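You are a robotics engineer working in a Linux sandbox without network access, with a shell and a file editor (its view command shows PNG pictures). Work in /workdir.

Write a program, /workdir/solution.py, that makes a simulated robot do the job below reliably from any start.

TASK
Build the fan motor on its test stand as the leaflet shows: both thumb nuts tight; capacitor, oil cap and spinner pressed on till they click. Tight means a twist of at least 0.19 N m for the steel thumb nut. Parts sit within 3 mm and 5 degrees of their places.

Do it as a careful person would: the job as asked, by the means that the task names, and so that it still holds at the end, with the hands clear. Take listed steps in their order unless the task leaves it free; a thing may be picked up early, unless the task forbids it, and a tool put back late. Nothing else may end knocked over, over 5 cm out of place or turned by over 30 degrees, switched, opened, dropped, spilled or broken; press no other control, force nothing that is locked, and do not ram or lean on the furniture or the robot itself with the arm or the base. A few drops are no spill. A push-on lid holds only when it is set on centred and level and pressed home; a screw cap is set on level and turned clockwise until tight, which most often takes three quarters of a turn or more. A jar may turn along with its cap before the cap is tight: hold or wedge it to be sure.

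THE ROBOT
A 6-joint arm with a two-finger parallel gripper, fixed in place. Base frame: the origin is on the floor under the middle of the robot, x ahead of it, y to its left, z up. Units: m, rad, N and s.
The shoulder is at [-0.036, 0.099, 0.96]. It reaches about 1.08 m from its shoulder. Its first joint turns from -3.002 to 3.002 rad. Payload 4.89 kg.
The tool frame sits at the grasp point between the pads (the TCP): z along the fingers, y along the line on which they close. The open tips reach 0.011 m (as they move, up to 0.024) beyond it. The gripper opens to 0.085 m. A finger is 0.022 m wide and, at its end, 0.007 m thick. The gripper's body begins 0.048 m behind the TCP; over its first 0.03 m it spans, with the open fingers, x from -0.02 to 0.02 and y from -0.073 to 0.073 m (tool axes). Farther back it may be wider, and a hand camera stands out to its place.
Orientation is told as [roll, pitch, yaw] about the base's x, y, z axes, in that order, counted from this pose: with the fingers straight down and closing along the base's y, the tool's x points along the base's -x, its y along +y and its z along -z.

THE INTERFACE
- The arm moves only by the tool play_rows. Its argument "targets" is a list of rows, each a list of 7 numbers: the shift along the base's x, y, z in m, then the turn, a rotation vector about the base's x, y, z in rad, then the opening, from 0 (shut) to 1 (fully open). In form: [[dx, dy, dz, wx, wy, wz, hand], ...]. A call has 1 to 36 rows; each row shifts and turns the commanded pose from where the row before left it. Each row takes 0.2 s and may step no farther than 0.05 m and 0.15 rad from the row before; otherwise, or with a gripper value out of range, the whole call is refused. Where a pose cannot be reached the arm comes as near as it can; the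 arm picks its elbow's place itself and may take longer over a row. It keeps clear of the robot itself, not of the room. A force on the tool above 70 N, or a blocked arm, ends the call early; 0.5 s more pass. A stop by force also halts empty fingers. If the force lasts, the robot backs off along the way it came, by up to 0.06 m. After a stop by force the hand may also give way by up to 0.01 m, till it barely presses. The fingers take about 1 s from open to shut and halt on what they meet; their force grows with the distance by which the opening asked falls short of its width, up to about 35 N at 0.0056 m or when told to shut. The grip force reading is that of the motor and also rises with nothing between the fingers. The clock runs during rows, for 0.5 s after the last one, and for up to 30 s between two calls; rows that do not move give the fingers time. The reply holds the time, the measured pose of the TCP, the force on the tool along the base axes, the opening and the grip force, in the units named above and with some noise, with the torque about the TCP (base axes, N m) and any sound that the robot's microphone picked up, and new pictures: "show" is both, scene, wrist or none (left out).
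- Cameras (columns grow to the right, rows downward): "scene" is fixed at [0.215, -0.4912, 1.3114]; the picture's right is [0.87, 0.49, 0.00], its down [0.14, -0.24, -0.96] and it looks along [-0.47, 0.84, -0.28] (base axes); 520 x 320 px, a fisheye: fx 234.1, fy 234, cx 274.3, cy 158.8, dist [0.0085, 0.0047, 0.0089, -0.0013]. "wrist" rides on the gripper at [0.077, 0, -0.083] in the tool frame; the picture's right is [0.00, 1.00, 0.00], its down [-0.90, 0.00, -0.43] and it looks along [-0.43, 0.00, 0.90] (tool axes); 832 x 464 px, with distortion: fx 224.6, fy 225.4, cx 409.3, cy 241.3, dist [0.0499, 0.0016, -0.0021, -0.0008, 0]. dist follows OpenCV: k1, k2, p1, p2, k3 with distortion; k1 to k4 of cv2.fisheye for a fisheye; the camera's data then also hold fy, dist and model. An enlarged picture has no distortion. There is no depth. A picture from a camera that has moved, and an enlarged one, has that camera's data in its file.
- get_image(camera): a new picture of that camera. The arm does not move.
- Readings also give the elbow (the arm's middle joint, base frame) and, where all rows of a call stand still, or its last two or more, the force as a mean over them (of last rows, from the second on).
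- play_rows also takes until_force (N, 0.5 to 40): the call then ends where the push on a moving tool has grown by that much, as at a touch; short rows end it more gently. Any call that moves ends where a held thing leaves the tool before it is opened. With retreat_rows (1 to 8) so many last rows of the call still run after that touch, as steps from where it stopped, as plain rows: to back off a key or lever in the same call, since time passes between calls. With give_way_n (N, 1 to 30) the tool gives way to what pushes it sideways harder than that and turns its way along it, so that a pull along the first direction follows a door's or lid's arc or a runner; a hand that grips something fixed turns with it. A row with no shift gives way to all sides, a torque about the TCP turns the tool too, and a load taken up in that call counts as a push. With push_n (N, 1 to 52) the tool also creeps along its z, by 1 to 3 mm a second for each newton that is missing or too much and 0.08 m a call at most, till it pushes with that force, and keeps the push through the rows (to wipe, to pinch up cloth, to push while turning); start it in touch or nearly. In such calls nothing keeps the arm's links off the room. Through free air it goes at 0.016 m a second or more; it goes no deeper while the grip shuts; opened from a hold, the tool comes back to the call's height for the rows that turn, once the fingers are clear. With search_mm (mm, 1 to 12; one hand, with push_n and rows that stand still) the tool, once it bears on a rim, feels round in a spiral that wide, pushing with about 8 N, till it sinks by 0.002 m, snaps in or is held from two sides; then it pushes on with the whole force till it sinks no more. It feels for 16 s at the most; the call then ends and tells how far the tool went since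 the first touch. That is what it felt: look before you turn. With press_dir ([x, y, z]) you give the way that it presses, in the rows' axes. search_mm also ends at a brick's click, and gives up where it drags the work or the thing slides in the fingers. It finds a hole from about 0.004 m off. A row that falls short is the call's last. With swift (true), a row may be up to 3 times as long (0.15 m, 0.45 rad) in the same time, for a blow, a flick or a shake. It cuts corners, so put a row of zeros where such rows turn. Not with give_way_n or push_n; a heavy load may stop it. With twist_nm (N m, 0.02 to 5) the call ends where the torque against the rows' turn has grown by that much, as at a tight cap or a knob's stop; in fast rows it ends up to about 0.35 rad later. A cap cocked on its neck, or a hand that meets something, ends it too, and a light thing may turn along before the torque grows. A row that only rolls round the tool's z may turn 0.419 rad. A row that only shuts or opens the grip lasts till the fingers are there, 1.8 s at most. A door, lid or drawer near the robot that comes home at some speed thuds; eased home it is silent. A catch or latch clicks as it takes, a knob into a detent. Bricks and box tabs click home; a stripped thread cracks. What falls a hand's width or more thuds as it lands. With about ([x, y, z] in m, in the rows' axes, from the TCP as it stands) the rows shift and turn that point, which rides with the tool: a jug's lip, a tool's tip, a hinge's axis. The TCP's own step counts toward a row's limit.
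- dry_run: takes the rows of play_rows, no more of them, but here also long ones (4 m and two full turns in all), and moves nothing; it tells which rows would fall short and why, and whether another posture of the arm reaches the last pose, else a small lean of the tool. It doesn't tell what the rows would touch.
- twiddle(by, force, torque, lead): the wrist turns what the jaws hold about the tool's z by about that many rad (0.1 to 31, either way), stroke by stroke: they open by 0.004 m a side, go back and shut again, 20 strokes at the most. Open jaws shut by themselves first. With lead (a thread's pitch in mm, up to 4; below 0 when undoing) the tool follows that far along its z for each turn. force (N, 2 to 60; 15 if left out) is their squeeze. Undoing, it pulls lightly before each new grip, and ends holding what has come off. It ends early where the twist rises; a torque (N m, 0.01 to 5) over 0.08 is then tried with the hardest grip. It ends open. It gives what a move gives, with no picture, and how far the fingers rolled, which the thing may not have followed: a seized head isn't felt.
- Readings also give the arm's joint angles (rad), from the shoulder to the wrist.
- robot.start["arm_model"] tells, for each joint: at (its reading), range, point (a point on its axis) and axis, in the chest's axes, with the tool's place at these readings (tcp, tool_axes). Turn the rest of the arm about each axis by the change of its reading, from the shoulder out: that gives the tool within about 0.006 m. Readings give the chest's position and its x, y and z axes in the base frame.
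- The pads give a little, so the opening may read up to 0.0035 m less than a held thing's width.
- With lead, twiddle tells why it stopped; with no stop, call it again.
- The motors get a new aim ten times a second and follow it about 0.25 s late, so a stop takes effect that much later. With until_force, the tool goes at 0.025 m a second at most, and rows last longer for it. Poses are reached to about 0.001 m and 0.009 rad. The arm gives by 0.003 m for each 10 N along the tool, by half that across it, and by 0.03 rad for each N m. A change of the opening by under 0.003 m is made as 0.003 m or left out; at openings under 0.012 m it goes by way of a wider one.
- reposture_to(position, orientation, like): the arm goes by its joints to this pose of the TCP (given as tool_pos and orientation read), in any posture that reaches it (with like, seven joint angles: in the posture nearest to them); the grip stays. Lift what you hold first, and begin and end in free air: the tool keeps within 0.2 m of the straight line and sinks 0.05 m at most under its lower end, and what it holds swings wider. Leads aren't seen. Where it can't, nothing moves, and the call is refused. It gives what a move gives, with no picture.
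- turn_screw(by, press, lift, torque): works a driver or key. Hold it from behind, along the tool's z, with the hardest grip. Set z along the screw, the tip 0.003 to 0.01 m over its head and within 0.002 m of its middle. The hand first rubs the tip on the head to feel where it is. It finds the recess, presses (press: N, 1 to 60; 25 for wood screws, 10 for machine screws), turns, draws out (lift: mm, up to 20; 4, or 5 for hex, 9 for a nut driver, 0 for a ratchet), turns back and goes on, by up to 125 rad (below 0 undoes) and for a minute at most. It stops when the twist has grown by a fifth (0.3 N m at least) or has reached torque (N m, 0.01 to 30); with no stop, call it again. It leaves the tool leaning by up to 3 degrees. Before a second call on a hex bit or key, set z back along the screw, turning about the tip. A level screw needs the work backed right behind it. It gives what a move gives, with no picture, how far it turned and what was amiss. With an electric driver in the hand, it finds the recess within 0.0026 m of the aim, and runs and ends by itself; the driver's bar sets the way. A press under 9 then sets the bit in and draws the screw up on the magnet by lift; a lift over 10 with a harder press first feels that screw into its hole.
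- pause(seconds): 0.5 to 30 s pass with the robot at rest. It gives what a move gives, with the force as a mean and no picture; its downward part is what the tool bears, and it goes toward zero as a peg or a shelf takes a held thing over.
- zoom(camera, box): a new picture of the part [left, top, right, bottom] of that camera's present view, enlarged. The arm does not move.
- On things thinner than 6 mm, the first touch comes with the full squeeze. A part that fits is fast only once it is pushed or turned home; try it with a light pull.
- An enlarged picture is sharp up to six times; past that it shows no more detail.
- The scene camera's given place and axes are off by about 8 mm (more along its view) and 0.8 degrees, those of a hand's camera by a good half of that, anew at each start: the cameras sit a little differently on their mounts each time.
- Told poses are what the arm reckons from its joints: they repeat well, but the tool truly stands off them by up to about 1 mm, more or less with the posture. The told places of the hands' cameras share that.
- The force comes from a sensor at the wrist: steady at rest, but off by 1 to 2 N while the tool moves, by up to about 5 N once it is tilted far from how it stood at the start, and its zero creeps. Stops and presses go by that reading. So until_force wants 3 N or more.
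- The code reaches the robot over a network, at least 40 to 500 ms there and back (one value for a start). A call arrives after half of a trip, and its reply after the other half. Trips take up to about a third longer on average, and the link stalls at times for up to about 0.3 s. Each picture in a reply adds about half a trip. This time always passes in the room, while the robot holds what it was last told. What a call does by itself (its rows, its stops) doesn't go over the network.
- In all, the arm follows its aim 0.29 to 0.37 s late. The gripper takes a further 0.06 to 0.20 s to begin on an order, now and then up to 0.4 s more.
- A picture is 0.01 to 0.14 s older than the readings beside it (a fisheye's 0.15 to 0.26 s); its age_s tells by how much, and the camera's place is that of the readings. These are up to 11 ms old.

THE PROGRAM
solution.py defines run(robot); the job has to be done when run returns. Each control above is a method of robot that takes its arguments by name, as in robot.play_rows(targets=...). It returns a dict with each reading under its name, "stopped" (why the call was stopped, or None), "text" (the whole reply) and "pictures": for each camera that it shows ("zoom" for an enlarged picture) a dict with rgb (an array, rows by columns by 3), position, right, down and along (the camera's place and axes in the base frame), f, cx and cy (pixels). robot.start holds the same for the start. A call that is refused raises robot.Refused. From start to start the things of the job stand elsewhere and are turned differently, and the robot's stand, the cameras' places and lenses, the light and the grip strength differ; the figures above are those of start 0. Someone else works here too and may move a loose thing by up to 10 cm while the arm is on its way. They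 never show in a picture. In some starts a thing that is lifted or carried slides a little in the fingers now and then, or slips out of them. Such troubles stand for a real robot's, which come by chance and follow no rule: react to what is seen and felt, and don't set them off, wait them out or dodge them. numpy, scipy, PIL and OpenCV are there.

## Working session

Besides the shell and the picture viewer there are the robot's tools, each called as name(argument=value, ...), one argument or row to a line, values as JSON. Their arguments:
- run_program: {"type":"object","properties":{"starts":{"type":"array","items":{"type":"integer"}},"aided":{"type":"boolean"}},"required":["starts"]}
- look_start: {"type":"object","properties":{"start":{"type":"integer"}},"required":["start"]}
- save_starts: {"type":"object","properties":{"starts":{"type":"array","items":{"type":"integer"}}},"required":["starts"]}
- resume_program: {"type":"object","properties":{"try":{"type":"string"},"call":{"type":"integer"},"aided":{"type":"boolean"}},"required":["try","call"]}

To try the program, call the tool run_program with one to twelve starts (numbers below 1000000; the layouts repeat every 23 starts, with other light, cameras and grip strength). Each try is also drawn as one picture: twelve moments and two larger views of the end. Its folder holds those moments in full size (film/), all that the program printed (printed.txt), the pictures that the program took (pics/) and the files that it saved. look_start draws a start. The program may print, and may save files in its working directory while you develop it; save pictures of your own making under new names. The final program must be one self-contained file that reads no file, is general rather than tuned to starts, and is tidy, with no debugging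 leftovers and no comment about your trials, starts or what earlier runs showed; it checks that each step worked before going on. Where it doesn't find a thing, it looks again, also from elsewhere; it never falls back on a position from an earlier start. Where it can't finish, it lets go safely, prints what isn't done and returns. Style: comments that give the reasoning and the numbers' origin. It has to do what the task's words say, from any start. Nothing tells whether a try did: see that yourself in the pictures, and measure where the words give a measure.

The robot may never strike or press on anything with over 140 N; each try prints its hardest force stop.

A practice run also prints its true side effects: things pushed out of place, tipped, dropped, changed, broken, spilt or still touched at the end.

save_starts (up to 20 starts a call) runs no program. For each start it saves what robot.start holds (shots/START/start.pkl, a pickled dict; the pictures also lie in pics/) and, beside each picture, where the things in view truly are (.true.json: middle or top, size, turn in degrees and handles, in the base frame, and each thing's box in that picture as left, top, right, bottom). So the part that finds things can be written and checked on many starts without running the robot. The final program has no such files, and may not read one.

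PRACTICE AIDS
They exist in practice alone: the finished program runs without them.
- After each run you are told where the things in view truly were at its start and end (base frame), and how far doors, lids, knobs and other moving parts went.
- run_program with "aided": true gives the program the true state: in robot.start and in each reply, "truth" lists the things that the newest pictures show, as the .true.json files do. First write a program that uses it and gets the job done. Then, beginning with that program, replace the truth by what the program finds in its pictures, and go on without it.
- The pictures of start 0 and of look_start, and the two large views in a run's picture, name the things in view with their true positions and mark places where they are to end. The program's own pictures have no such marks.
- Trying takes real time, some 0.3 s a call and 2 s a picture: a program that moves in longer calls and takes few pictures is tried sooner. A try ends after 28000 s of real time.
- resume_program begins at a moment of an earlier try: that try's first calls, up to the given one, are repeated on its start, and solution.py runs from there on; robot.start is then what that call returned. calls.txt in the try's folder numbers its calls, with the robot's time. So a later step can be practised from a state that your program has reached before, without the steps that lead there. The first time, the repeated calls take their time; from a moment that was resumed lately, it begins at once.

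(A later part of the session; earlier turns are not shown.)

```bash
cd /workdir && cat src/80_workplace.py
```

```text
# -------------------------------------------------------------- the workplace

def aimed(axes, point, distance, pitch, side=0.0):
    """The tool pose with these axes whose camera sees a point so far off, and so far from the
    tool's z toward the fingers and sideways."""
    return pose(axes, point - axes @ (distance * unit([-np.tan(pitch), np.tan(side), 1]) + CAMERA[:3, 3]))


class Workplace:
    """What is where on the bench, as the hand camera shows it, and the ways over it."""

    def __init__(self, robot):
        self.robot, self.arm = robot, Arm(robot)
        self.kin = self.arm.kin
        self.lens = robot.start["pictures"]["wrist"]
        self.mount_error, self.biases = np.eye(4), []
        # A first guess for a bench of the usual height; the calibration measures it.
        self.bench = self.kin.base[2] - 0.2
        self.things = []
        self.cast = self.ground = self.stand = self.mapped = None

    def others(self, thing):
        return [other for other in self.things if other is not thing]

    def loose(self, kind=None):
        return [t for t in self.things if not (t.fitted or t.kind.fixed) and kind in (None, t.kind)]

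    def terrain(self, without=None):
        state = [thing.pose.tobytes() for thing in self.others(without)]
        if self.mapped is None or self.mapped[0] != state:
            self.mapped = state, Terrain(self.kin, self.ground, self.others(without))
        return self.mapped[1]

    def route(self, goal, load=(), without=None):
        """Three legs to a pose: up, across and down, as low as hand and load can go. A part that
        slips from the fingers then has no long fall."""
        def column(T, top):
            rises = np.linspace(0, top - T[2, 3], int((top - T[2, 3]) / 0.025) + 2)
            return self.kin.drawn_in(pose(p=np.outer(rises, UP)) @ T, min(0.006, self.kin.solve(T)[1]))

        terrain, here = self.terrain(without), self.arm.tool
        lots = [(np.vstack([ANY_HAND.lots[2][0], ANY_HAND.fingers.cover(10 * MM), *load]), 2)]
        for top in max(here[2, 3], goal[2, 3]) + np.arange(0, 0.3, 0.015):
            up, down = column(here, top), column(goal, top)[::-1]
            across = np.vstack([up[-1:], self.kin.between(up[-1], down[0], 0.015, 0.06)])
            if (terrain.room(shift(z=-0.006) @ across, lots) == 4).all():
                break
        return [leg[1:] if np.ptp(leg, axis=0).max() > 0.1 * MM else [] for leg in (up, [up[-1], down[0]], down)]

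    def travel(self, goal, opening=FULL_OPENING):
        """Takes the empty hand to a pose in free air. The fingers move once they are clear."""
        arm = self.arm
        for _ in range(3):
            up, across, down = self.route(goal)
            if arm.follow(*up):
                if opening != arm.opening:
                    arm.grip(opening)
                if arm.follow(*across) and arm.follow(*down):
                    return
        raise Mishap("the arm stopped on its way: " + arm.reading["stopped"])

    def snap(self, point, radius):
        """An enlarged picture of a ball."""
        lens, size = self.lens, np.array(self.lens["rgb"].shape[1::-1])
        due = self.arm.tool @ CAMERA
        q = at(inv(due), point)
        flat = q[:2] / q[2]
        middle = flat * (1 + lens["dist"][0] * flat @ flat) * lens["f"] + (lens["cx"], lens["cy"])
        half = size * np.clip(lens["f"] * radius / q[2] / size[1], 1 / 12, 0.48)
        middle = np.clip(middle, half, size - half)
        reply = self.robot.zoom(camera="wrist", box=[float(v) for v in (*(middle - half), *(middle + half))])
        picture, gap = reply["pictures"]["zoom"], round(self.arm.width / MM)
        # The camera's told pose is the steadier one, but it stands off the tool's by about 1 mm
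        # and 2 mrad in the base frame. The mean over all pictures takes that out.
        told = told_pose(picture)
        self.biases.append([(told - due)[:3, 3], rotvec((told @ inv(due))[:3, :3])])
        offset, skew = np.mean(self.biases, 0)
        told = pose(turn(-skew) @ told[:3, :3], told[:3, 3] - offset)
        return View(picture, told, self.mount_error, [(hand_of(gap, gap).fingers, told @ inv(CAMERA))])

    def look(self, point, radius, distance, count=2, target=None):
        """Views of a ball from as different sides as reach, room and clear sight allow."""
        azimuth = self.kin.azimuth(point)
        poses = np.array([aimed(tool_axes(azimuth + yaw * DEG, lean * DEG, azimuth), point, distance + more,
                                pitch * DEG, side * DEG)
                          for yaw in (-70, -35, 0, 35, 70) for lean in (0, 15, 30) for more in (0, 0.07)
                          for pitch in (-4, 11) for side in (-28, 0, 28)])
        sights = (poses @ CAMERA)[:, :3, 3] - point
        cost = self.terrain().rate(shift(z=-0.015) @ poses, ANY_HAND.lots, 0.03)
        cost += 15 * np.linalg.norm(sights, axis=1) + np.linalg.norm(poses[:, :3, 3] - self.arm.tool[:3, 3], axis=1)
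        if target is not None:
            # Only what stands well beside the target counts as being in the way.
            lines = point + unit(sights)[:, None] * np.arange(0.015, 0.2, 0.003)[:, None]
            terrain = self.terrain(target)
            cost += 0.4 * np.minimum((terrain.limits[1][terrain.index(lines)] > lines[..., 2]).sum(1), 8)
        if not np.isfinite(cost).any():
            raise Mishap("the camera cannot be brought to look there")
        spread = 7 * np.minimum(angle(sights[:, None], sights), 45 * DEG)
        chosen = list(np.unravel_index((cost[:, None] + cost - spread).argmin(), spread.shape))
        while len(chosen) < count:
            chosen.append((cost - 2 * spread[chosen].min(0)).argmin())
        views = []
        while chosen:
            chosen.sort(key=lambda k: -np.linalg.norm(poses[k] - self.arm.tool))
            self.travel(poses[chosen.pop()])
            views.append(self.snap(point, radius))
        return views

    def spot(self, radius, azimuth):
        return self.kin.base * [1, 1, 0] + radius * heading(azimuth) + self.bench * UP

    def overlook(self, T, point, radius):
        """A view from a pose that is higher than anything on the bench."""
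        if self.ground:
            self.travel(self.kin.drawn_in(T))
        else:
            self.arm.follow(self.kin.drawn_in(T))
        return self.snap(point, radius)

    def face_stand(self):
        """The azimuth of the stand, from wide views to either side of where the arm starts."""
        first, best = self.kin.azimuth(self.arm.tool[:3, 3]), (0, None)
        for azimuth in first + np.array([0, -35, 35, -70, 70]) * DEG:
            T = pose(tool_axes(azimuth, 10 * DEG), self.spot(0.56, azimuth) + 0.39 * UP)
            view = self.overlook(T, at(T @ CAMERA, UP), 0.92)
            best = max(best, spot_stand(view, self.bench, self.kin.base), key=lambda found: found[0])
            if best[0] > 0.45:
                break
        if best[0] < 0.2:
            raise Mishap("the test stand is nowhere to be seen")
        return self.kin.azimuth(best[1])

    def sweep(self, azimuth, span=35 * DEG, outward=0.0):
        """Views along three arcs, which cover all of the bench that the arm reaches."""
        views = []
        for radius, lean, pitch, distance, count, way in (
                (0.6, 0, 3, 0.37, 5, 1), (0.745, 4, 7, 0.38, 6, -1), (0.89, 17, 10, 0.41, 7, 1)):
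            for a in azimuth + way * np.linspace(-span, span, count):
                point = self.spot(radius + outward, a)
                T = aimed(tool_axes(a, lean * DEG), point, distance, pitch * DEG)
                views.append(self.overlook(T, point, 0.42 * distance))
        return views

    def calibration_views(self, point, azimuth):
        """Views of one place with the hand turned and leant every way."""
        poses = [aimed(tool_axes(azimuth + yaw * DEG, lean * DEG, azimuth + toward * DEG),
                       point, 0.33 if lean > 0 else 0.31, 5 * DEG) for yaw, lean, toward in (
            (100, 0, 0), (55, 35, 55), (0, -15, 0), (0, 35, 0), (-55, 35, -55), (-100, 0, 0))]
        return [self.overlook(T, point, 0.135) for T in poses]

    def survey(self):
        """Calibrates the camera and finds stand, boards and kit; if need be, anew from other places."""
        for aside in np.array([0, 6, -6]) * DEG:
            with suppress(Mishap):
                azimuth = self.face_stand() + aside
                views = self.sweep(azimuth) + self.calibration_views(self.spot(0.71, azimuth), azimuth)
                cast = rough_cast([view.rgb for view in views])
                mount_error, bench = calibrate(views, [Paint(v.rgb, cast)["bench"] for v in views], self.bench)
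                self.stand = Search(views, bench, cast).slab(STAND)
                if self.stand:
                    break
        else:
            raise Trouble("the test stand was not found")
        self.mount_error, self.bench, self.cast = mount_error, bench, cast_by_stand(views, self.stand.pose)
        search = Search(views, self.bench, self.cast, [self.stand])
        search.complete([(board, 1) for board in BOARDS])
        search.complete(KIT)
        self.things, self.ground = search.known, Ground(self.kin, search, self.stand.centre)

    def take_stock(self):
        """Looks closer at doubtful parts, and for missing ones: the hand must keep clear of them
        long before their turn. What is not found now is sought again then."""
        for thing in self.loose():
            if thing.support < thing.kind.clear and not self.confirm(thing):
                self.things.remove(thing)
        for kind, count in KIT:
            for _ in range(count - len(self.loose(kind))):
                with suppress(Trouble):
                    self.seek(kind)

    def quest(self, views, kind, thing=None, stray=0.17):
        return Quest(views, self.cast, self.terrain(thing), self.others(thing), kind, stray)

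    def seek(self, kind, near=None):
        """Looks for a part that is not where it was: round about, then over all the bench.
        A doubtful find counts only if there is no better."""
        azimuth, finds = self.kin.azimuth(self.stand.centre), []
        for views_of, stray in ((lambda: self.look(near * [1, 1, 0] + self.bench * UP, 0.17, 0.34, 4), 0.3),
                                (lambda: self.sweep(azimuth), 0.25),
                                (lambda: self.sweep(azimuth, 48 * DEG, -0.04), 0.5))[near is None:]:
            for thing in self.quest(views_of(), kind, stray=stray).candidates():
                self.things.append(thing)
                if self.confirm(thing):
                    if thing.support > 0.8 * kind.clear:
                        return thing
                    finds.append(thing)
                self.things.remove(thing)
        if not finds:
            raise Trouble(f"no {kind.name} was found")
        self.things.append(max(finds, key=lambda thing: thing.support))
        return self.things[-1]

    def close_views(self, thing, count):
        shape = thing.kind.shape
        return self.look(at(thing.pose, shape.middle), shape.radius + 0.022, 0.19 + shape.radius / 2, count, thing)

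    def confirm(self, thing):
        """Measures a loose part from close by; tells whether it is still there."""
        kind = thing.kind
        views = self.close_views(thing, 3 if kind.vague > 5 * DEG else 2)
        search = self.quest(views, kind, thing)
        found = search.recognise(kind, thing.centre, [], [thing.pose])
        if found is None or found.support < kind.clear:
            found = search.recognise(kind, thing.centre, np.vstack(kind.tilts), [thing.pose])
        if found:
            thing.pose, thing.support = found.pose, found.support
        return found is not None

    def track(self, thing):
        """A loose part as it lies now, wherever it has got to."""
        if thing in self.things and self.confirm(thing):
            return thing
        self.things = self.others(thing)
        return self.seek(thing.kind, thing.centre)

    def fit_stand(self, views):
        T, support = fit_edges(STAND.shape, self.stand.pose, views, 3 * MM, FLAT,
                               screens(self.stand.centre, 0.1, self.others(self.stand)))
        # The fan's blades are no screens, yet they hide some two fifths of the stand's edges.
        under_fan = any(t.kind is FAN and np.linalg.norm((t.centre - T[:3, 3])[:2]) < 0.05 for t in self.things)
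        return T, support / (0.6 if under_fan else 1)

    def move_stand(self, T):
        """The stand is not fixed to the bench; all that is fitted goes with it."""
        for thing in self.things:
            if thing.fitted:
                thing.pose = T @ inv(self.stand.pose) @ thing.pose
        self.stand.pose = T

    def inspect(self, height=0.0):
        """Views of the motor about a height; they tell anew where the stand is, and the end of the shaft."""
        for _ in range(3):
            views = self.look(at(self.stand.pose, np.clip(height, 0.06, 0.095) * UP), 0.1, 0.25)
            T, support = self.fit_stand(views)
            if support > 0.7 * STAND.clear:
                break
            found = Search(self.look(self.stand.centre, 0.21, 0.42, 4), self.bench, self.cast).slab(STAND)
            self.move_stand((found or self.stand).pose)
        else:
            raise Trouble("the test stand cannot be made out")
        self.move_stand(T)
        for rotor in (t for t in self.things if t.fitted and t.kind is ROTOR):
            rotor.pose = self.fit_rotor(views, rotor).pose
        return views

    def fit_rotor(self, views, rotor):
        """Until the upper bearing is in, the rotor leans in the lower one by up to 4 degrees."""
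        pivot = at(self.stand.pose @ ROTOR_STEP.place, 0.01 * UP)
        hiding, fits = screens(pivot, 0.1, self.others(rotor)), []
        for lean in (0 * UP, *(2.4 * DEG * heading(np.arange(6) * np.pi / 3))):
            T = pose(turn(lean), pivot) @ shift(z=-0.01)
            play = play_of(ROTOR.shape, T, pivot, np.diag([0.4, 0.4, 2]) * MM, 3 * DEG * np.eye(3)[:2])
            fits.append(Thing(ROTOR, *fit_edges(ROTOR.shape, T, views, 3 * MM, play, hiding)))
        return max(fits, key=lambda fit: fit.support)
```

```bash
cd /workdir && cat src/90_build.py
```

```text
# ------------------------------------------------------------------- building

DOWN = [0.0, 0.0, -1.0]
TIGHT = 0.21    # N m: the 0.19 asked for, and the noise of the wrist's sensor


class Builder:
    """Fits the parts, one step at a time."""

    def __init__(self, robot):
        self.work = Workplace(robot)
        self.arm, self.carrier = self.work.arm, Carrier(self.work)

    def feel(self, rest):
        """Rubs the part round a spiral with a push of 4 N, till it sinks or is held from the side;
        tells whether it did. rest is the force that the wrist reads in free air."""
        arm, start = self.arm, self.arm.tool[:3, 3]
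        # Steps and turns are 0.5 mm apart, the play of the closest fits, out to 3 mm.
        sweep = np.sqrt(4 * np.pi * np.arange(111))
        steps = np.diff(0.5 * MM * sweep[:, None] / (2 * np.pi) * heading(sweep), axis=0)
        for lot in np.split(steps, 22):
            # The robot's push goes by the wrist's reading, from which it takes off the part's weight.
            arm.play([arm.row(step) for step in lot], push_n=float(4 + max(rest[2], -0.5)), press_dir=DOWN)
            self.carrier.check()
            if start[2] - arm.tool[2, 3] > 1.2 * MM or np.linalg.norm((arm.force - rest)[:2]) > 5:
                return True
        return False

    def sink(self, goal, height, rest):
        """Lowers the part to a height above its goal, feeling for the way where it meets a rim.
        Tells whether it got there."""
        def left():
            return (self.carrier.part - goal)[2, 3] - height

        arm, searches = self.arm, 0
        while left() > 2.5 * MM:
            before = left()
            aside = (arm.force - rest) * [1, 1, 0]
            if np.linalg.norm(aside) > 2.5:
                arm.play([arm.row(aside / STIFFNESS)])
            arm.lower(before + 1 * MM, 3.5)
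            self.carrier.check()
            if before - left() < 1 * MM:
                searches += 1
                if searches > 4 or not self.feel(rest):
                    return False
        return True

    def beside(self, kind, home):
        """How far beside a place the top of the uppermost fitted part of a kind was seen:
        the play of all the fits below it adds up to a millimetre and more."""
        tops = [at(thing.pose, kind.shape.height * UP) for thing in self.work.things
                if thing.fitted and thing.kind is kind]
        return (max(tops, key=lambda top: top[2]) - home[:3, 3]) * [1, 1, 0] if tops else np.zeros(3)

    def insert(self, step, goal):
        """Threads the part on and lets go of it."""
        arm, work, carrier = self.arm, self.work, self.carrier
        home = work.stand.pose @ step.place
        entry = step.rise - (goal - home)[2, 3]
        above = pose(p=self.beside(ROTOR if step.on_shaft else step.guide, home) + entry * UP) @ goal
        goal = pose(p=self.beside(step.guide, home)) @ goal
        if not carrier.bring(shift(z=0.012) @ above):
            raise Mishap(f"{step.kind.name}: it cannot be made out between the fingers")
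        carrier.thing.pose = carrier.part
        T, support = work.fit_stand([work.snap(at(work.stand.pose, 0.03 * UP), 0.11)])
        if support < 0.35 * STAND.clear or np.linalg.norm((T - work.stand.pose)[:3, 3]) > 2 * MM:
            carrier.put_away()
            work.inspect()
            raise Mishap("the test stand is not where it was")
        # The joints stick by up to 0.5 mm; the second approach takes out what the first leaves.
        for clearance in (0.008, 0.004):
            carrier.carry([shift(z=clearance) @ above @ inv(carrier.held)], 0.002, until_force=4)
        # A catch begins to resist up to 3 mm above home.
        rest, floor = arm.force, 3 * MM * step.clicks
        if not self.sink(goal, max(entry - 0.012, floor), rest) and (carrier.part - above)[2, 3] > -3 * MM:
            arm.nudge(0.012 * UP)
            raise Mishap(f"{step.kind.name}: it does not go on")
        if np.linalg.norm((goal - above)[:2, 3]) > 0.4 * MM:
            # Once it is over the end of the shaft, the part draws the shaft upright.
            arm.nudge((goal - carrier.part)[:3, 3] * [1, 1, 0])
        if self.sink(goal, floor, rest):
            if step.clicks:
                self.push_home((carrier.part - goal)[2, 3], (12, 30))
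            else:
                arm.lower(max((carrier.part - goal)[2, 3] + 1 * MM, 0.5 * MM), 3.5)
        carrier.let_go()

    def push_home(self, depth, forces):
        """Pushes down ever harder until something clicks."""
        arm, clicks, floor = self.arm, self.arm.clicks, self.arm.tool[2, 3] - depth
        for force in forces:
            if arm.clicks == clicks:
                arm.lower(max(arm.tool[2, 3] - floor, 0) + force / STIFFNESS + 2 * MM, force)

    def press(self, thing, height, forces):
        """Presses a part down by a height with the finger tips, 12 mm apart: astride stud or shaft."""
        arm, work = self.arm, self.work
        # A leaning hand presses with the lower edge of its tips, 11 mm from their middle.
        tips = [pose(turn([0, np.pi + lean, 0])) @ shift(11 * MM * np.sign(lean), 0, -tip_reach(0))
                for lean in np.arange(-40, 41, 10) * DEG]
        tops = thing.pose @ spin(np.arange(24) * 15 * DEG) @ shift(z=thing.kind.shape.height)
        poses = (tops[:, None] @ np.array(tips)).reshape(-1, 4, 4)
        # Room is judged with the fingers a little wider, as they need no margin toward the shaft.
        cost = work.terrain(thing).rate(shift(z=-height) @ poses, hand_of(16, 16).lots, height + 0.02)
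        if np.isfinite(cost).any():
            work.travel(shift(z=0.01) @ poses[cost.argmin()], 12 * MM)
            arm.lower(0.012, 3.5)
            self.push_home(height, forces)
            arm.nudge(0.02 * UP)

    def stroke(self, nut, home):
        """The tool poses of the best clockwise stroke that shaft, stack and reach leave room for.

        The nut's rim has twelve flats and closing pads turn it to the nearest, so a stroke is
        a whole number of flats, in four rows each.
        """
        grasps, costs = (v[:480] for v in NUT_GRIP.grasps)
        poses = home @ spin(-np.arange(48) * 7.5 * DEG)[:, None] @ grasps
        rates = self.work.terrain(nut).rate(poses, NUT_GRIP.hand.lots, 0.02) + costs
        strokes = []
        for count in (5, 9, 13, 17):
            worst = np.max([np.roll(rates, -k, 0) for k in range(count)], 0) + 40 / count
            first, k = np.unravel_index(worst.argmin(), worst.shape)
            strokes.append((worst[first, k], np.roll(poses[:, k], -first, 0)[:count]))
        cost, poses = min(strokes, key=lambda stroke: stroke[0])
        if not np.isfinite(cost):
            raise Trouble("there is no room to turn the thumb nut")
        return poses

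    def screw(self, nut, step, height):
        """Runs a nut down from a height; tells whether it has twice borne the twist asked for.

        The wrist's zero shifts by 0.1 N m as a leaning hand swings round, so the twist is read at
        rest: as what the torque falls by when the fingers open at the end of a stroke.
        """
        arm, home = self.arm, self.work.stand.pose @ step.place
        poses, stiff, proofs = self.stroke(nut, home), 0, 0
        self.work.travel(shift(z=0.025) @ poses[0], NUT_GRIP.opening)
        arm.follow(poses[0], step=0.004, until_force=6)
        # The thread's pitch is 1 mm; three turns more leave room for strokes that slip.
        for _ in range(int((height / MM + 3) * 48 / (len(poses) - 1))):
            free = arm.force
            arm.grip(NUT_GRIP.shut)
            pull = arm.force - free
            if abs(arm.width - NUT_GRIP.width) > 3 * MM:
                break
            # On a tight nut the pads slip over the rim's corners, which limits the twist. It peaks
            # once for each flat, so from then on the strokes end at changing places.
            stroke = poses[:len(poses) - stiff % 4]
            went = arm.play(arm.rows(stroke[1:], stroke[0]))
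            loaded = arm.load(home[:3, 3])
            arm.grip(NUT_GRIP.opening)
            force, torque = loaded - arm.load(home[:3, 3])
            if torque[2] >= TIGHT:
                proofs += 1
                print(f"the {nut.kind.name} bears a twist of {torque[2]:.2f} N m")
            elif stiff or proofs or torque[2] > TIGHT / 3:
                stiff += 1
            if proofs == 2 or not went:
                break
            # The stud's pull on the shut fingers tells which way the stroke is off centre.
            poses = pose(p=0.4 * (pull + force) * [1, 1, 0] / STIFFNESS) @ poses
            arm.play(arm.rows(poses[len(stroke) - 2::-1], stroke[-1]) + [arm.row()])
        arm.grip(NUT_GRIP.opening)
        arm.nudge(0.025 * UP)
        return proofs == 2

    def seat(self, thing, step):
        """Looks at the motor. Tells how far above its place a part sits, or None if it is
        beside the place, askew or not to be seen."""
        kind, work = thing.kind, self.work
        views = work.inspect(step.place[2, 3])
        homes = work.stand.pose @ step.place @ (spin(np.arange(24) * 15 * DEG) if kind is FAN else likenesses(kind))
        home = min(homes, key=lambda T: angle(T[:3, 0], thing.pose[:3, 0]))
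        hiding = screens(home[:3, 3], 0.06, work.others(thing))

        def on_axis(views):
            starts = home @ pose(p=np.outer(np.arange(0, step.turns + 4 * MM, 3 * MM), UP))
            fits = [work.fit_rotor(views, thing)] if kind is ROTOR else [Thing(kind, *fit_edges(
                kind.shape, T, views, 3 * MM, play_of(kind.shape, T, T[:3, 3], 2 * MM * np.eye(3), 2 * DEG * np.eye(3)),
                hiding)) for T in starts]
            return max(fits, key=lambda fit: fit.support)

        best = on_axis(views)
        if best.support < 0.8 * kind.clear:
            views = work.look(at(home, kind.core + step.rise / 3 * UP), kind.shape.radius + 0.015 + step.rise / 2,
                              0.22, 3, thing)
            best, search = on_axis(views), work.quest(views, kind, thing)
            for height in np.arange(0, step.rise + 0.01, 0.01):
                rival = search.match(kind, at(home, kind.core + height * UP), [(0, 45 * DEG)], views)
                if rival and rival.support > max(best.support + 0.05, 0.7 * kind.clear):
                    best = rival
        if best.support < 0.55 * kind.clear:
            return None
        thing.pose, thing.support = best.pose, best.support
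        off = inv(home) @ best.pose
        askew = max(angle(off[:3, 2], UP), np.arcsin(abs(off[1, 0])) if kind.folds == 2 else 0)
        return off[2, 3] if np.hypot(*off[:2, 3]) < 3.5 * MM and askew < 6 * DEG else None

    def finish(self, thing, step, clicks):
        """Screws or presses home a part that lies at its place, and checks it. Tells whether it
        is home; if not, it has to be taken anew. clicks is their count before the step."""
        fast = False
        for tries in range(4):
            height = self.seat(thing, step)
            fast = fast or step.clicks and self.arm.clicks > clicks
            if height is None or height > step.turns + 0.02:
                break
            # Heights are seen to about 1 mm.
            if abs(height) < 2 * MM and (fast or not (step.turns or step.clicks)):
                return True
            if tries == 3 and abs(height) < 1.2 * MM:
                print(f"the {step.kind.name} is at its place, but nothing has shown that it is fast")
                return True
            if step.turns and tries < 3:
                fast = self.screw(thing, step, max(height, 0))
            elif step.clicks and tries < 3:
                self.press(thing, max(height, 0), (12, 30, 40))
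            elif not step.kind.folds and tries == 0:
                self.press(thing, max(height, 0), (6,))
            else:
                break
        if fast:
            raise Trouble(f"the {step.kind.name} is fast, but not seen at its place")
        return False

    def in_the_way(self, thing):
        """Whether a loose part lies within 3 mm of where stator or capacitor will come down."""
        x, y, _ = apply(inv(self.work.stand.pose), thing.skin).T / MM
        return ((abs(x) < 46) & (abs(y) < 32) | (np.hypot(x - SOCKET[0], y - SOCKET[1]) < 16)).any()

    def clear_stand(self):
        """Lays aside the loose parts that would otherwise be built in."""
        for thing in filter(self.in_the_way, self.work.loose()):
            shunned = []
            for _ in range(5):
                with suppress(Mishap):
                    self.carrier.put_away()
                    thing = self.work.track(thing)
                    terrain = self.work.terrain(thing)
                    move = self.in_the_way(thing) and best_move(
                        terrain, thing, stopovers(terrain, thing), 0.03, shunned)
                    if not move:
                        break
                    shunned.append(move.pick)
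                    self.carrier.take(thing, move)
                    self.carrier.set_down(move.goal)

    def planned(self, thing, step, shunned=()):
        work = self.work
        return plan(work.terrain(thing), thing, step.goals(work.stand.pose), step.rise - step.turns + 0.008, shunned)

    def choose(self, step):
        """The loose part that is easiest to fit in a step."""
        def effort(thing):
            move, arrives = self.planned(thing, step)
            return move.cost + 10 * (not arrives) if move else np.inf

        loose = self.work.loose(step.kind) or [self.work.seek(step.kind)]
        return min(loose, key=effort) if len(loose) > 1 else loose[0]

    def convey(self, thing, step, shunned):
        """Takes a part to its place, or to a stopover on the way. A grasp that fails is shunned."""
        move, arrives = self.planned(thing, step, shunned)
        if move is None:
            raise Trouble(f"the {step.kind.name} cannot be gripped where it lies")
        tilt, thing.relaid = thing.tilt, False
        try:
            self.carrier.take(thing, move)
            if arrives:
                self.insert(step, move.goal)
            else:
                self.carrier.set_down(move.goal)
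                thing.relaid = thing.tilt > max(tilt - 20 * DEG, 50 * DEG)
        except Mishap:
            shunned.append(move.pick)
            raise

    def fit(self, step):
        """Does one step. Every round starts from what is seen, so it also mends what went wrong
        in the round before; even a part that slipped out may have fallen into its place."""
        thing, shunned, clicks = self.choose(step), [], self.arm.clicks
        for _ in range(10):
            try:
                self.carrier.put_away()
                place = at(self.work.stand.pose, step.place[:3, 3])
                if np.linalg.norm((thing.centre - place)[:2]) < 0.05 and self.finish(thing, step, clicks):
                    thing.fitted = True
                    return
                thing = self.work.track(thing)
                self.convey(thing, step, shunned)
            except Mishap as mishap:
                print(f"{mishap}; trying again")
        raise Trouble(f"the {step.kind.name} could not be fitted")

    def withdraw(self):
        """Puts down what the hand holds and takes it well clear of the work."""
        for _ in range(3):
            with suppress(Mishap, self.arm.robot.Refused):
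                self.carrier.put_away()
                azimuth = self.arm.kin.azimuth(self.work.stand.centre)
                self.work.travel(pose(tool_axes(azimuth), self.work.spot(0.55, azimuth) + 0.3 * UP))
                return


def run(robot):
    builder, done = Builder(robot), 0
    try:
        builder.work.survey()
        builder.work.take_stock()
        builder.work.inspect()
        builder.clear_stand()
        for step in STEPS:
            builder.fit(step)
            done += 1
            print(f"{step.kind.name} fitted")
    except (Trouble, Mishap, robot.Refused) as trouble:
        print(f"stopped: {trouble}. Not done: " + ", ".join(step.kind.name for step in STEPS[done:]))
    finally:
        # Before the survey is done, the hand is empty and high above the bench.
        if builder.work.ground:
            builder.withdraw()
```

```bash
cd /workdir && cat src/55_find.py
```

```text
# ------------------------------------------------------------- finding parts
# A colour is told by a = log(red / green) and b = log(green / blue). Shade hardly changes
# them, and a colour cast only shifts them; they are shifted back until felt is at (0, 0).

LEVEL = np.diag([30, 30, 30, 1e5, 1e5, 2.0])    # holds a fit upright
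FLAT = np.diag([30, 30, 1e5, 1e5, 1e5, 2.0])    # and at its height, too
BENCH_COLOUR = np.array([0.40, 0.43])
BOARD_COLOUR = np.array([0.16, 0.27])
STAND_COLOUR = np.array([-0.13, -0.03])
CASTS = np.mgrid[-0.2:0.45:14j, -0.15:0.45:13j].reshape(2, -1).T    # workshop light is mostly warm
COLOURS = {
    "slate": lambda a, b: (abs(a + 0.135) < 0.05) & (abs(b + 0.03) < 0.065),
    "grey": lambda a, b: (abs(a + 0.005) < 0.075) & (abs(b + 0.105) < 0.09),
    "white": lambda a, b: (abs(a) < 0.07) & (abs(b - 0.02) < 0.085),
    "red": lambda a, b: (a > 0.45) & (b < 0.25 * a),
    "teal": lambda a, b: (a < -0.3) & (abs(b + 0.05) < 0.15),
    "blue": lambda a, b: b < -0.3,
    "yellow": lambda a, b: (abs(a - 0.15) < 0.19) & (b > a + 0.45),
    "bronze": lambda a, b: (a > 0.25) & (b > a + 0.19) & (b < a + 0.7),
    "copper": lambda a, b: (a > 0.5) & (b > 0.55 * a) & (b < a + 0.2),
    "pine": lambda a, b: (abs(a - 0.16) < 0.1) & (abs(b - 0.27) < 0.15),
    "wood": lambda a, b: (a > 0.085) & (b > 0.45 * a + 0.08),
    "bench": lambda a, b: (a > 0.26) & (b > 0.45 * a + 0.08),
}


def chroma(rgb):
    tone = np.log(cv2.GaussianBlur(rgb.astype(np.float32), (0, 0), 1.3) + 8)
    return tone[..., :2] - tone[..., 1:]


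def rough_cast(pictures):
    """The colour cast under which some pictures show the colours of bench, boards and stand at once.
    The bench alone would not do: in warm light the boards have its brown."""
    def near(colour, reach=0.07):
        return (abs(colours - colour) < reach).all(1)

    colours = np.vstack([chroma(rgb)[::6, ::6].reshape(-1, 2)[::len(pictures)] for rgb in pictures])
    cast = max(CASTS, key=lambda cast: np.prod(
        [near(colour + cast).mean() for colour in (BENCH_COLOUR, BOARD_COLOUR, STAND_COLOUR)]))
    # The bench tells a well, but its b varies with the shade by up to 0.1; the stand's does not.
    for colour, reach in ((BENCH_COLOUR, (0.1, 0.2)), (BENCH_COLOUR, 0.1), (STAND_COLOUR, (0.03, 0.1))):
        alike = colours[near(colour + cast, reach)]
        cast = np.median(alike, axis=0) - colour if len(alike) else cast
    return cast


def cast_by_stand(views, stand):
    """The colour cast, more exactly, from the stand's plain plate."""
    spots = apply(stand, np.mgrid[-70:71:10, -45:46:10, 13:14].reshape(3, -1).T * MM)
    seen = [sample(chroma(view.rgb), view.project(spots)[None])[0][view.shows(view.project(spots))]
            for view in views]
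    return np.median(np.vstack(seen), axis=0) - STAND_COLOUR


class Paint:
    """For each colour, the pixels that have it; packed, as those of many pictures are kept."""

    def __init__(self, rgb, cast):
        a, b = np.moveaxis(chroma(rgb), -1, 0).copy() - np.float32(cast)[:, None, None]
        masks = {name: test(a, b) for name, test in COLOURS.items()}
        # Glare has no colour: it is steel, paper or pale pine, whatever the cast makes of it.
        least, pale = np.minimum.reduce(cv2.split(rgb)), (rgb[..., 0] > 235) & (b > 0.12)
        masks["grey"] |= (least > 240) | (least > 215) & masks["white"]
        masks["pine"] |= pale
        masks["slate"] &= rgb[..., 0] < 245
        masks["ground"] = masks["wood"] | masks["slate"] | pale
        self.bits, self.width = {name: np.packbits(mask, 1) for name, mask in masks.items()}, rgb.shape[1]

    def __getitem__(self, colour):
        return np.unpackbits(self.bits[colour], 1, self.width)


def disc(radius):
    return cv2.getStructuringElement(cv2.MORPH_ELLIPSE, (2 * int(radius) + 1,) * 2)


def silhouette(view, points, grow):
    """The pixels that a thing covers, from the points of its skin."""
    mask = np.zeros(view.rgb.shape[:2], np.uint8)
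    pixels = view.project(points)
    shown = view.shows(pixels, 0)
    if shown.any():
        u, v = np.rint(pixels[shown]).astype(int).T
        mask[v, u] = 1
        mask = cv2.dilate(mask, disc((grow + 1.3 * MM) * view.scale(points[shown].mean(0))))
    return mask


def best_views(views, point, radius, most=5):
    """The views that show the most of a ball, from as many sides as can be."""
    def margin(view):
        pixel = view.project(point)
        return min(*pixel, *(view.size - pixel)) / abs(view.scale(point)) / radius

    left, chosen = sorted((v for v in views if margin(v) > 0.3), key=margin, reverse=True), []
    while left and len(chosen) < most:
        chosen.append(max(left, key=lambda v: min(margin(v), 1) * min(
            [angle(v.eye - point, other.eye - point) for other in chosen] + [0.5])))
        left.remove(chosen[-1])
    return chosen


class Thing:
    """A part, a board or the stand, where it is."""

    def __init__(self, kind, T, support=1.0):
        self.kind, self.pose, self.support = kind, T, support
        self.fitted = False
        self.relaid = False    # its last move brought it no nearer to upright

    @property
    def tilt(self):
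        tilt = angle(self.pose[:3, 2], UP)
        return min(tilt, np.pi - tilt) if self.kind.reversible else tilt

    @property
    def centre(self):
        return at(self.pose, self.kind.core)

    @property
    def skin(self):
        return apply(self.pose, self.kind.shape.skin)


def screens(point, radius, things):
    """The things that may hide something of this radius at this point."""
    return [(t.kind.shape, t.pose) for t in things if t.kind not in BOARDS and np.linalg.norm(
        at(t.pose, t.kind.shape.middle) - point) < t.kind.shape.radius + radius + 0.02]


def spot_stand(view, bench, base):
    """Where a wide view shows a slate patch in a ring of wood, and how clearly (0 to 1). Floor and
    furniture might pass for them, so only what lies 0.5 to 1.1 m from the robot's base counts."""
    reached = abs(np.linalg.norm((view.on_level(np.indices(view.size).T, bench) - base)[..., :2], axis=2) - 0.8) < 0.3
    paint, middle = Paint(view.rgb, rough_cast([view.rgb[reached][None]])), view.on_level(view.size / 2, bench)
    grid = Grid(middle - 0.6, middle + 0.6, 5 * MM)
    score = 1
    for mask, kernel in ((paint["slate"] & reached, disc(11)),
                         (paint["wood"] | paint["pine"], disc(28) - np.pad(disc(22), 6))):
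        score = score * cv2.filter2D(np.float32(view.from_above(mask, grid, bench)), -1, kernel / kernel.sum())
    _, best, _, cell = cv2.minMaxLoc(score)
    return best, grid.points(cell, bench)


class Search:
    """Looks for parts in a set of views: colour proposes a place, and edges decide."""

    def __init__(self, views, bench, cast, known=(), stray=0.17):
        """Parts are sought no farther than stray from the boards and the stand."""
        self.views, self.bench, self.cast, self.known, self.stray = views, bench, cast, [], stray
        # The kit is laid out no higher than the rotor board's block.
        self.ceiling = bench + 32 * MM
        corners = np.vstack([view.footprint(bench) for view in views])
        middle = np.median(corners, axis=0)
        self.grid = Grid(np.maximum(corners.min(0), middle - 0.65),
                         np.minimum(corners.max(0), middle + 0.65), 2 * MM)
        self.paint = {view: Paint(view.rgb, cast) for view in views}
        self.taken = {view: np.zeros(view.rgb.shape[:2], np.uint8) for view in views}
        for thing in known:
            self.add(thing)
        self.backdrop = {view: self.wide_areas(view) for view in views}

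    def add(self, thing):
        """Takes a thing as known. Parts may lie on a board, the stand's plate or the fan."""
        self.known.append(thing)
        if thing.kind not in (FAN, *BOARDS):
            skin = thing.skin[thing.kind.shape.skin[:, 2] > (15 * MM if thing.kind is STAND else -1)]
            for view in self.views:
                self.taken[view] |= self.covered(view, thing.kind, skin)

    def covered(self, view, kind, skin):
        return silhouette(view, skin, 1 * MM)

    def wide_areas(self, view):
        """What is not wood and is wider than any part: floor, mat, leaflet, the hand itself."""
        cell = 3 * MM * view.scale(view.on_level(view.size / 2, self.bench))
        other = 1 - (self.paint[view]["ground"] | self.taken[view])
        other = cv2.resize(np.float32(other), None, fx=1 / cell, fy=1 / cell, interpolation=cv2.INTER_AREA)
        wide = np.uint8(cv2.GaussianBlur(other * (1 - cv2.resize(
            self.paint[view]["teal"], other.shape[::-1])), (0, 0), 8) > 0.66)
        joined = cv2.morphologyEx(np.uint8(other > 0.5), cv2.MORPH_OPEN, disc(1))
        for _ in range(24):
            wide = cv2.dilate(wide, np.ones((3, 3))) & joined
        return cv2.resize(cv2.dilate(wide, disc(1)), tuple(view.size), interpolation=cv2.INTER_NEAREST)

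    def share(self, masks, z, grid=None):
        """For each cell at height z, the share of the views in which it is marked."""
        grid = grid or self.grid
        seen, marked = np.zeros((2, *grid.shape), np.float32)
        for view, mask in zip(self.views, masks):
            part, cells = grid.window(view.footprint(z))
            if min(part.shape) > 0:
                flat = view.from_above(mask + 1, part, z)
                seen[cells] += flat > 0
                marked[cells] += flat > 1
        return marked / (seen + 0.5) * (seen > 1)

    def seeds(self, kind):
        """Places where the views agree on a patch of the part's colour and size, clearest first."""
        masks = [self.paint[view][kind.colour] & ~self.taken[view] for view in self.views]
        if kind.colour in ("grey", "white"):
            masks = [mask & ~self.backdrop[view] for view, mask in zip(self.views, masks)]
        sigma = 0.6 * kind.patch / self.grid.cell
        level, best = np.zeros((2, *self.grid.shape), np.float32)
        for z in np.arange(self.bench + 8 * MM, self.ceiling + 32 * MM, 4 * MM):
            agreed = self.share(masks, z) ** 2
            strength = cv2.GaussianBlur(agreed, (0, 0), sigma) - cv2.GaussianBlur(agreed, (0, 0), 2 * sigma)
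            level[strength > best], best = z, np.maximum(strength, best)
        peaks = (best == cv2.dilate(best, np.ones((2 * int(1.5 * sigma) + 1,) * 2))) & (best > 0.004)
        seeds = [self.grid.points([u, v], level[v, u])
                 for v, u in sorted(np.argwhere(peaks), key=lambda cell: -best[tuple(cell)])]
        homes = np.vstack([thing.skin[::20] for thing in self.known if thing.kind.fixed])
        return [seed for seed in seeds if np.linalg.norm(homes - seed, axis=1).min() < self.stray]

    def slab(self, kind):
        """The stand or a board, or None: each large patch of its colour is tried turned four ways."""
        agreed = self.share([self.paint[view][kind.colour] for view in self.views], self.bench + 0.01)
        agreed = cv2.morphologyEx(np.uint8(agreed > 0.4), cv2.MORPH_OPEN, disc(3))
        fits = []
        for contour in cv2.findContours(agreed, cv2.RETR_EXTERNAL, cv2.CHAIN_APPROX_NONE)[0]:
            middle, size, yaw = cv2.minAreaRect(contour)
            middle = self.grid.points(middle, self.bench)
            free = all(np.linalg.norm(t.centre - middle) > 0.1 for t in self.known if t.kind.fixed)
            if min(size) * self.grid.cell < 1.2 * kind.patch or not free:
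                continue
            views = best_views(self.views, middle, kind.patch, 8)
            rough = [shift(*middle) @ spin(yaw * DEG + k * np.pi / 2) for k in range(4)]
            rough += list(scan(kind.shape, kind.turns(0, 0), kind.core, middle + kind.core, 0.03, views))
            for T in rough:
                T[2, 3] = self.bench
                fits.append(fit_edges(kind.shape, T, views, 8 * MM, FLAT, rounds=8))
        if fits:
            T, support = fit_edges(kind.shape, max(fits, key=lambda fit: fit[1])[0], self.views, 3 * MM, FLAT)
            if support > 0.6 * kind.clear:
                return Thing(kind, T, support)
        return None

    def stands_out(self, thing, views):
        """Whether a thing shows its colour, and the bench or something known shows around it."""
        contrast, ground = [], []
        for view in views:
            inner = silhouette(view, thing.skin, 0) > self.taken[view]
            outer = silhouette(view, thing.skin, 7 * MM) > silhouette(view, thing.skin, 2 * MM)
            if inner.any() and outer.any():
                paint = self.paint[view]
                contrast.append(paint[thing.kind.colour][inner].mean() - paint[thing.kind.colour][outer].mean())
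                ground.append((paint["ground"] | paint["teal"] | self.taken[view])[outer].mean())
        return len(ground) > 0 and np.mean(contrast) > 0.06 and np.mean(ground) > 0.35

    def settle(self, kind, T, views):
        """Fits a rough pose; what nearly stands upright is also tried as standing quite upright."""
        shape, hiding = kind.shape, screens(at(T, kind.core), kind.shape.radius, self.known)
        reach = max(2 * MM, shape.radius / 14)
        things = [Thing(kind, *fit_edges(shape, T, views, reach, screens=hiding))]
        T, sunk = things[0].pose, self.bench - things[0].skin[:, 2].min()
        if 2 * MM < sunk < 4.5 * MM:
            # Glare on steel misleads about depth by a few millimetres, but the bench is solid.
            things.append(Thing(kind, *fit_edges(shape, shift(z=sunk) @ T, views, reach, FLAT, hiding)))
        if angle(T[:3, 2], UP) < kind.vague:
            T = pose(swing(T[:3, 2], UP) @ T[:3, :3], at(T, kind.core)) @ shift(*-kind.core)
            T, support = fit_edges(shape, T, views, reach, LEVEL, hiding)
            things.append(Thing(kind, T, support + 0.03))
        return [thing for thing in things if self.rests(thing.skin)]

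    def rests(self, skin):
        """Whether a part may lie there."""
        return self.bench - 2 * MM < skin[:, 2].min() < self.ceiling

    def match(self, kind, seed, tilts, views, guesses=()):
        """The pose near a seed whose edges the views bear out best, or None."""
        poses = list(guesses)
        for least, most in tilts:
            poses += list(scan(kind.shape, kind.turns(least, most), kind.core,
                               seed - min(0.25 * kind.patch, 8 * MM) * UP, 4 * MM + 0.4 * kind.patch,
                               views, (8 if kind.folds else 4) if most else 1, self.bench))
        return max((thing for T in poses for thing in self.settle(kind, T, views)),
                   key=lambda thing: thing.support, default=None)

    def recognise(self, kind, seed, tilts, guesses=()):
        """A part of this kind near a seed, or None."""
        views = best_views(self.views, seed, kind.patch)
        best = self.match(kind, seed, tilts, views, guesses) if len(views) > 1 else None
        if best and best.support > 0.55 * kind.clear and self.stands_out(best, views):
            return best
        return None

    def find(self, kind, count, thorough):
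        """Up to count parts of a kind: only clear ones, or else the best at any tilt."""
        if kind.fixed:
            return [thing for thing in [self.slab(kind)] if thing]
        seeds, found = self.seeds(kind), []
        for tilts in kind.tilts if thorough else kind.tilts[:1]:
            for seed in seeds[:count + (3 if kind.folds else 6)]:
                thing = self.recognise(kind, seed, tilts)
                if thing is None:
                    continue
                rivals = [t for t in found if np.linalg.norm(t.centre - thing.centre) < kind.patch]
                if all(rival.support < thing.support for rival in rivals):
                    found = [t for t in found if t not in rivals] + [thing]
                found.sort(key=lambda t: -t.support)
                if len(found) >= count and found[count - 1].support > kind.clear:
                    return found[:count]
        return [thing for thing in found if thorough or thing.support > kind.clear][:count]

    def complete(self, wanted):
        """Adds what is lacking of (kind, count) pairs. Doubtful things are left till the end,
        when everything that they might be taken for is known."""
        for thorough in (False, True):
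            for kind, count in wanted:
                lacking = count - sum(thing.kind is kind for thing in self.known)
                for thing in self.find(kind, lacking, thorough) if lacking > 0 else ():
                    self.add(thing)


class Quest(Search):
    """A search for one part that may have got anywhere: onto known things, or among the clutter."""

    def __init__(self, views, cast, terrain, known, kind, stray=0.17):
        self.kind, self.terrain = kind, terrain
        super().__init__(views, terrain.ground.level, cast, known, stray)
        self.low_ceiling, self.ceiling = self.ceiling, max(thing.skin[:, 2].max() for thing in known) + 2 * MM

    def covered(self, view, kind, skin):
        """The part's colour counts even on top of known things, unless they may have it too."""
        covered = super().covered(view, kind, skin)
        return covered if self.kind.colour in ("grey", kind.colour) else covered & ~self.paint[view][self.kind.colour]

    def in_the_open(self, point):
        """The leaflet has drawings of all the parts."""
        return self.terrain.ground.top.ravel()[self.terrain.index(point)] < self.bench + 0.03

    def seeds(self, kind):
        return [seed for seed in super().seeds(kind) if self.in_the_open(seed)]

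    def rests(self, skin):
        gap = (skin[:, 2] - self.terrain.top.ravel()[self.terrain.index(skin)]).min()
        return super().rests(skin) and (gap < 4 * MM or skin[:, 2].min() < self.low_ceiling)

    def match(self, kind, seed, tilts, views, guesses=()):
        """A large part's seed may be well off its middle; a poor match is still nearer to it."""
        best = super().match(kind, seed, tilts, views, guesses)
        if best and kind.folds and best.support < 0.75 * kind.clear:
            best = super().match(kind, best.centre, tilts, views, [best.pose]) or best
        return best

    def stands_out(self, thing, views):
        """On the mat no bench shows around it, so there the edges alone must vouch for it."""
        twins = [t for t in self.known if np.linalg.norm(t.centre - thing.centre) < thing.kind.patch]
        return super().stands_out(thing, views) or thing.support > 0.75 * thing.kind.clear and not twins

    def candidates(self):
        """The best find on the open bench; then the best where the backdrop is searched as well,
        wherever it differs from the 5 cm around."""
        yield from self.find(self.kind, 1, True)
        for view in self.views:
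            usual = cv2.medianBlur(view.rgb, 2 * int(0.025 * view.scale(view.on_level(view.size / 2, self.bench))) + 1)
            self.backdrop[view] &= abs(np.log((view.rgb + 8.0) / (usual + 8.0))).max(2) < 0.25
        yield from self.find(self.kind, 1, True)
```

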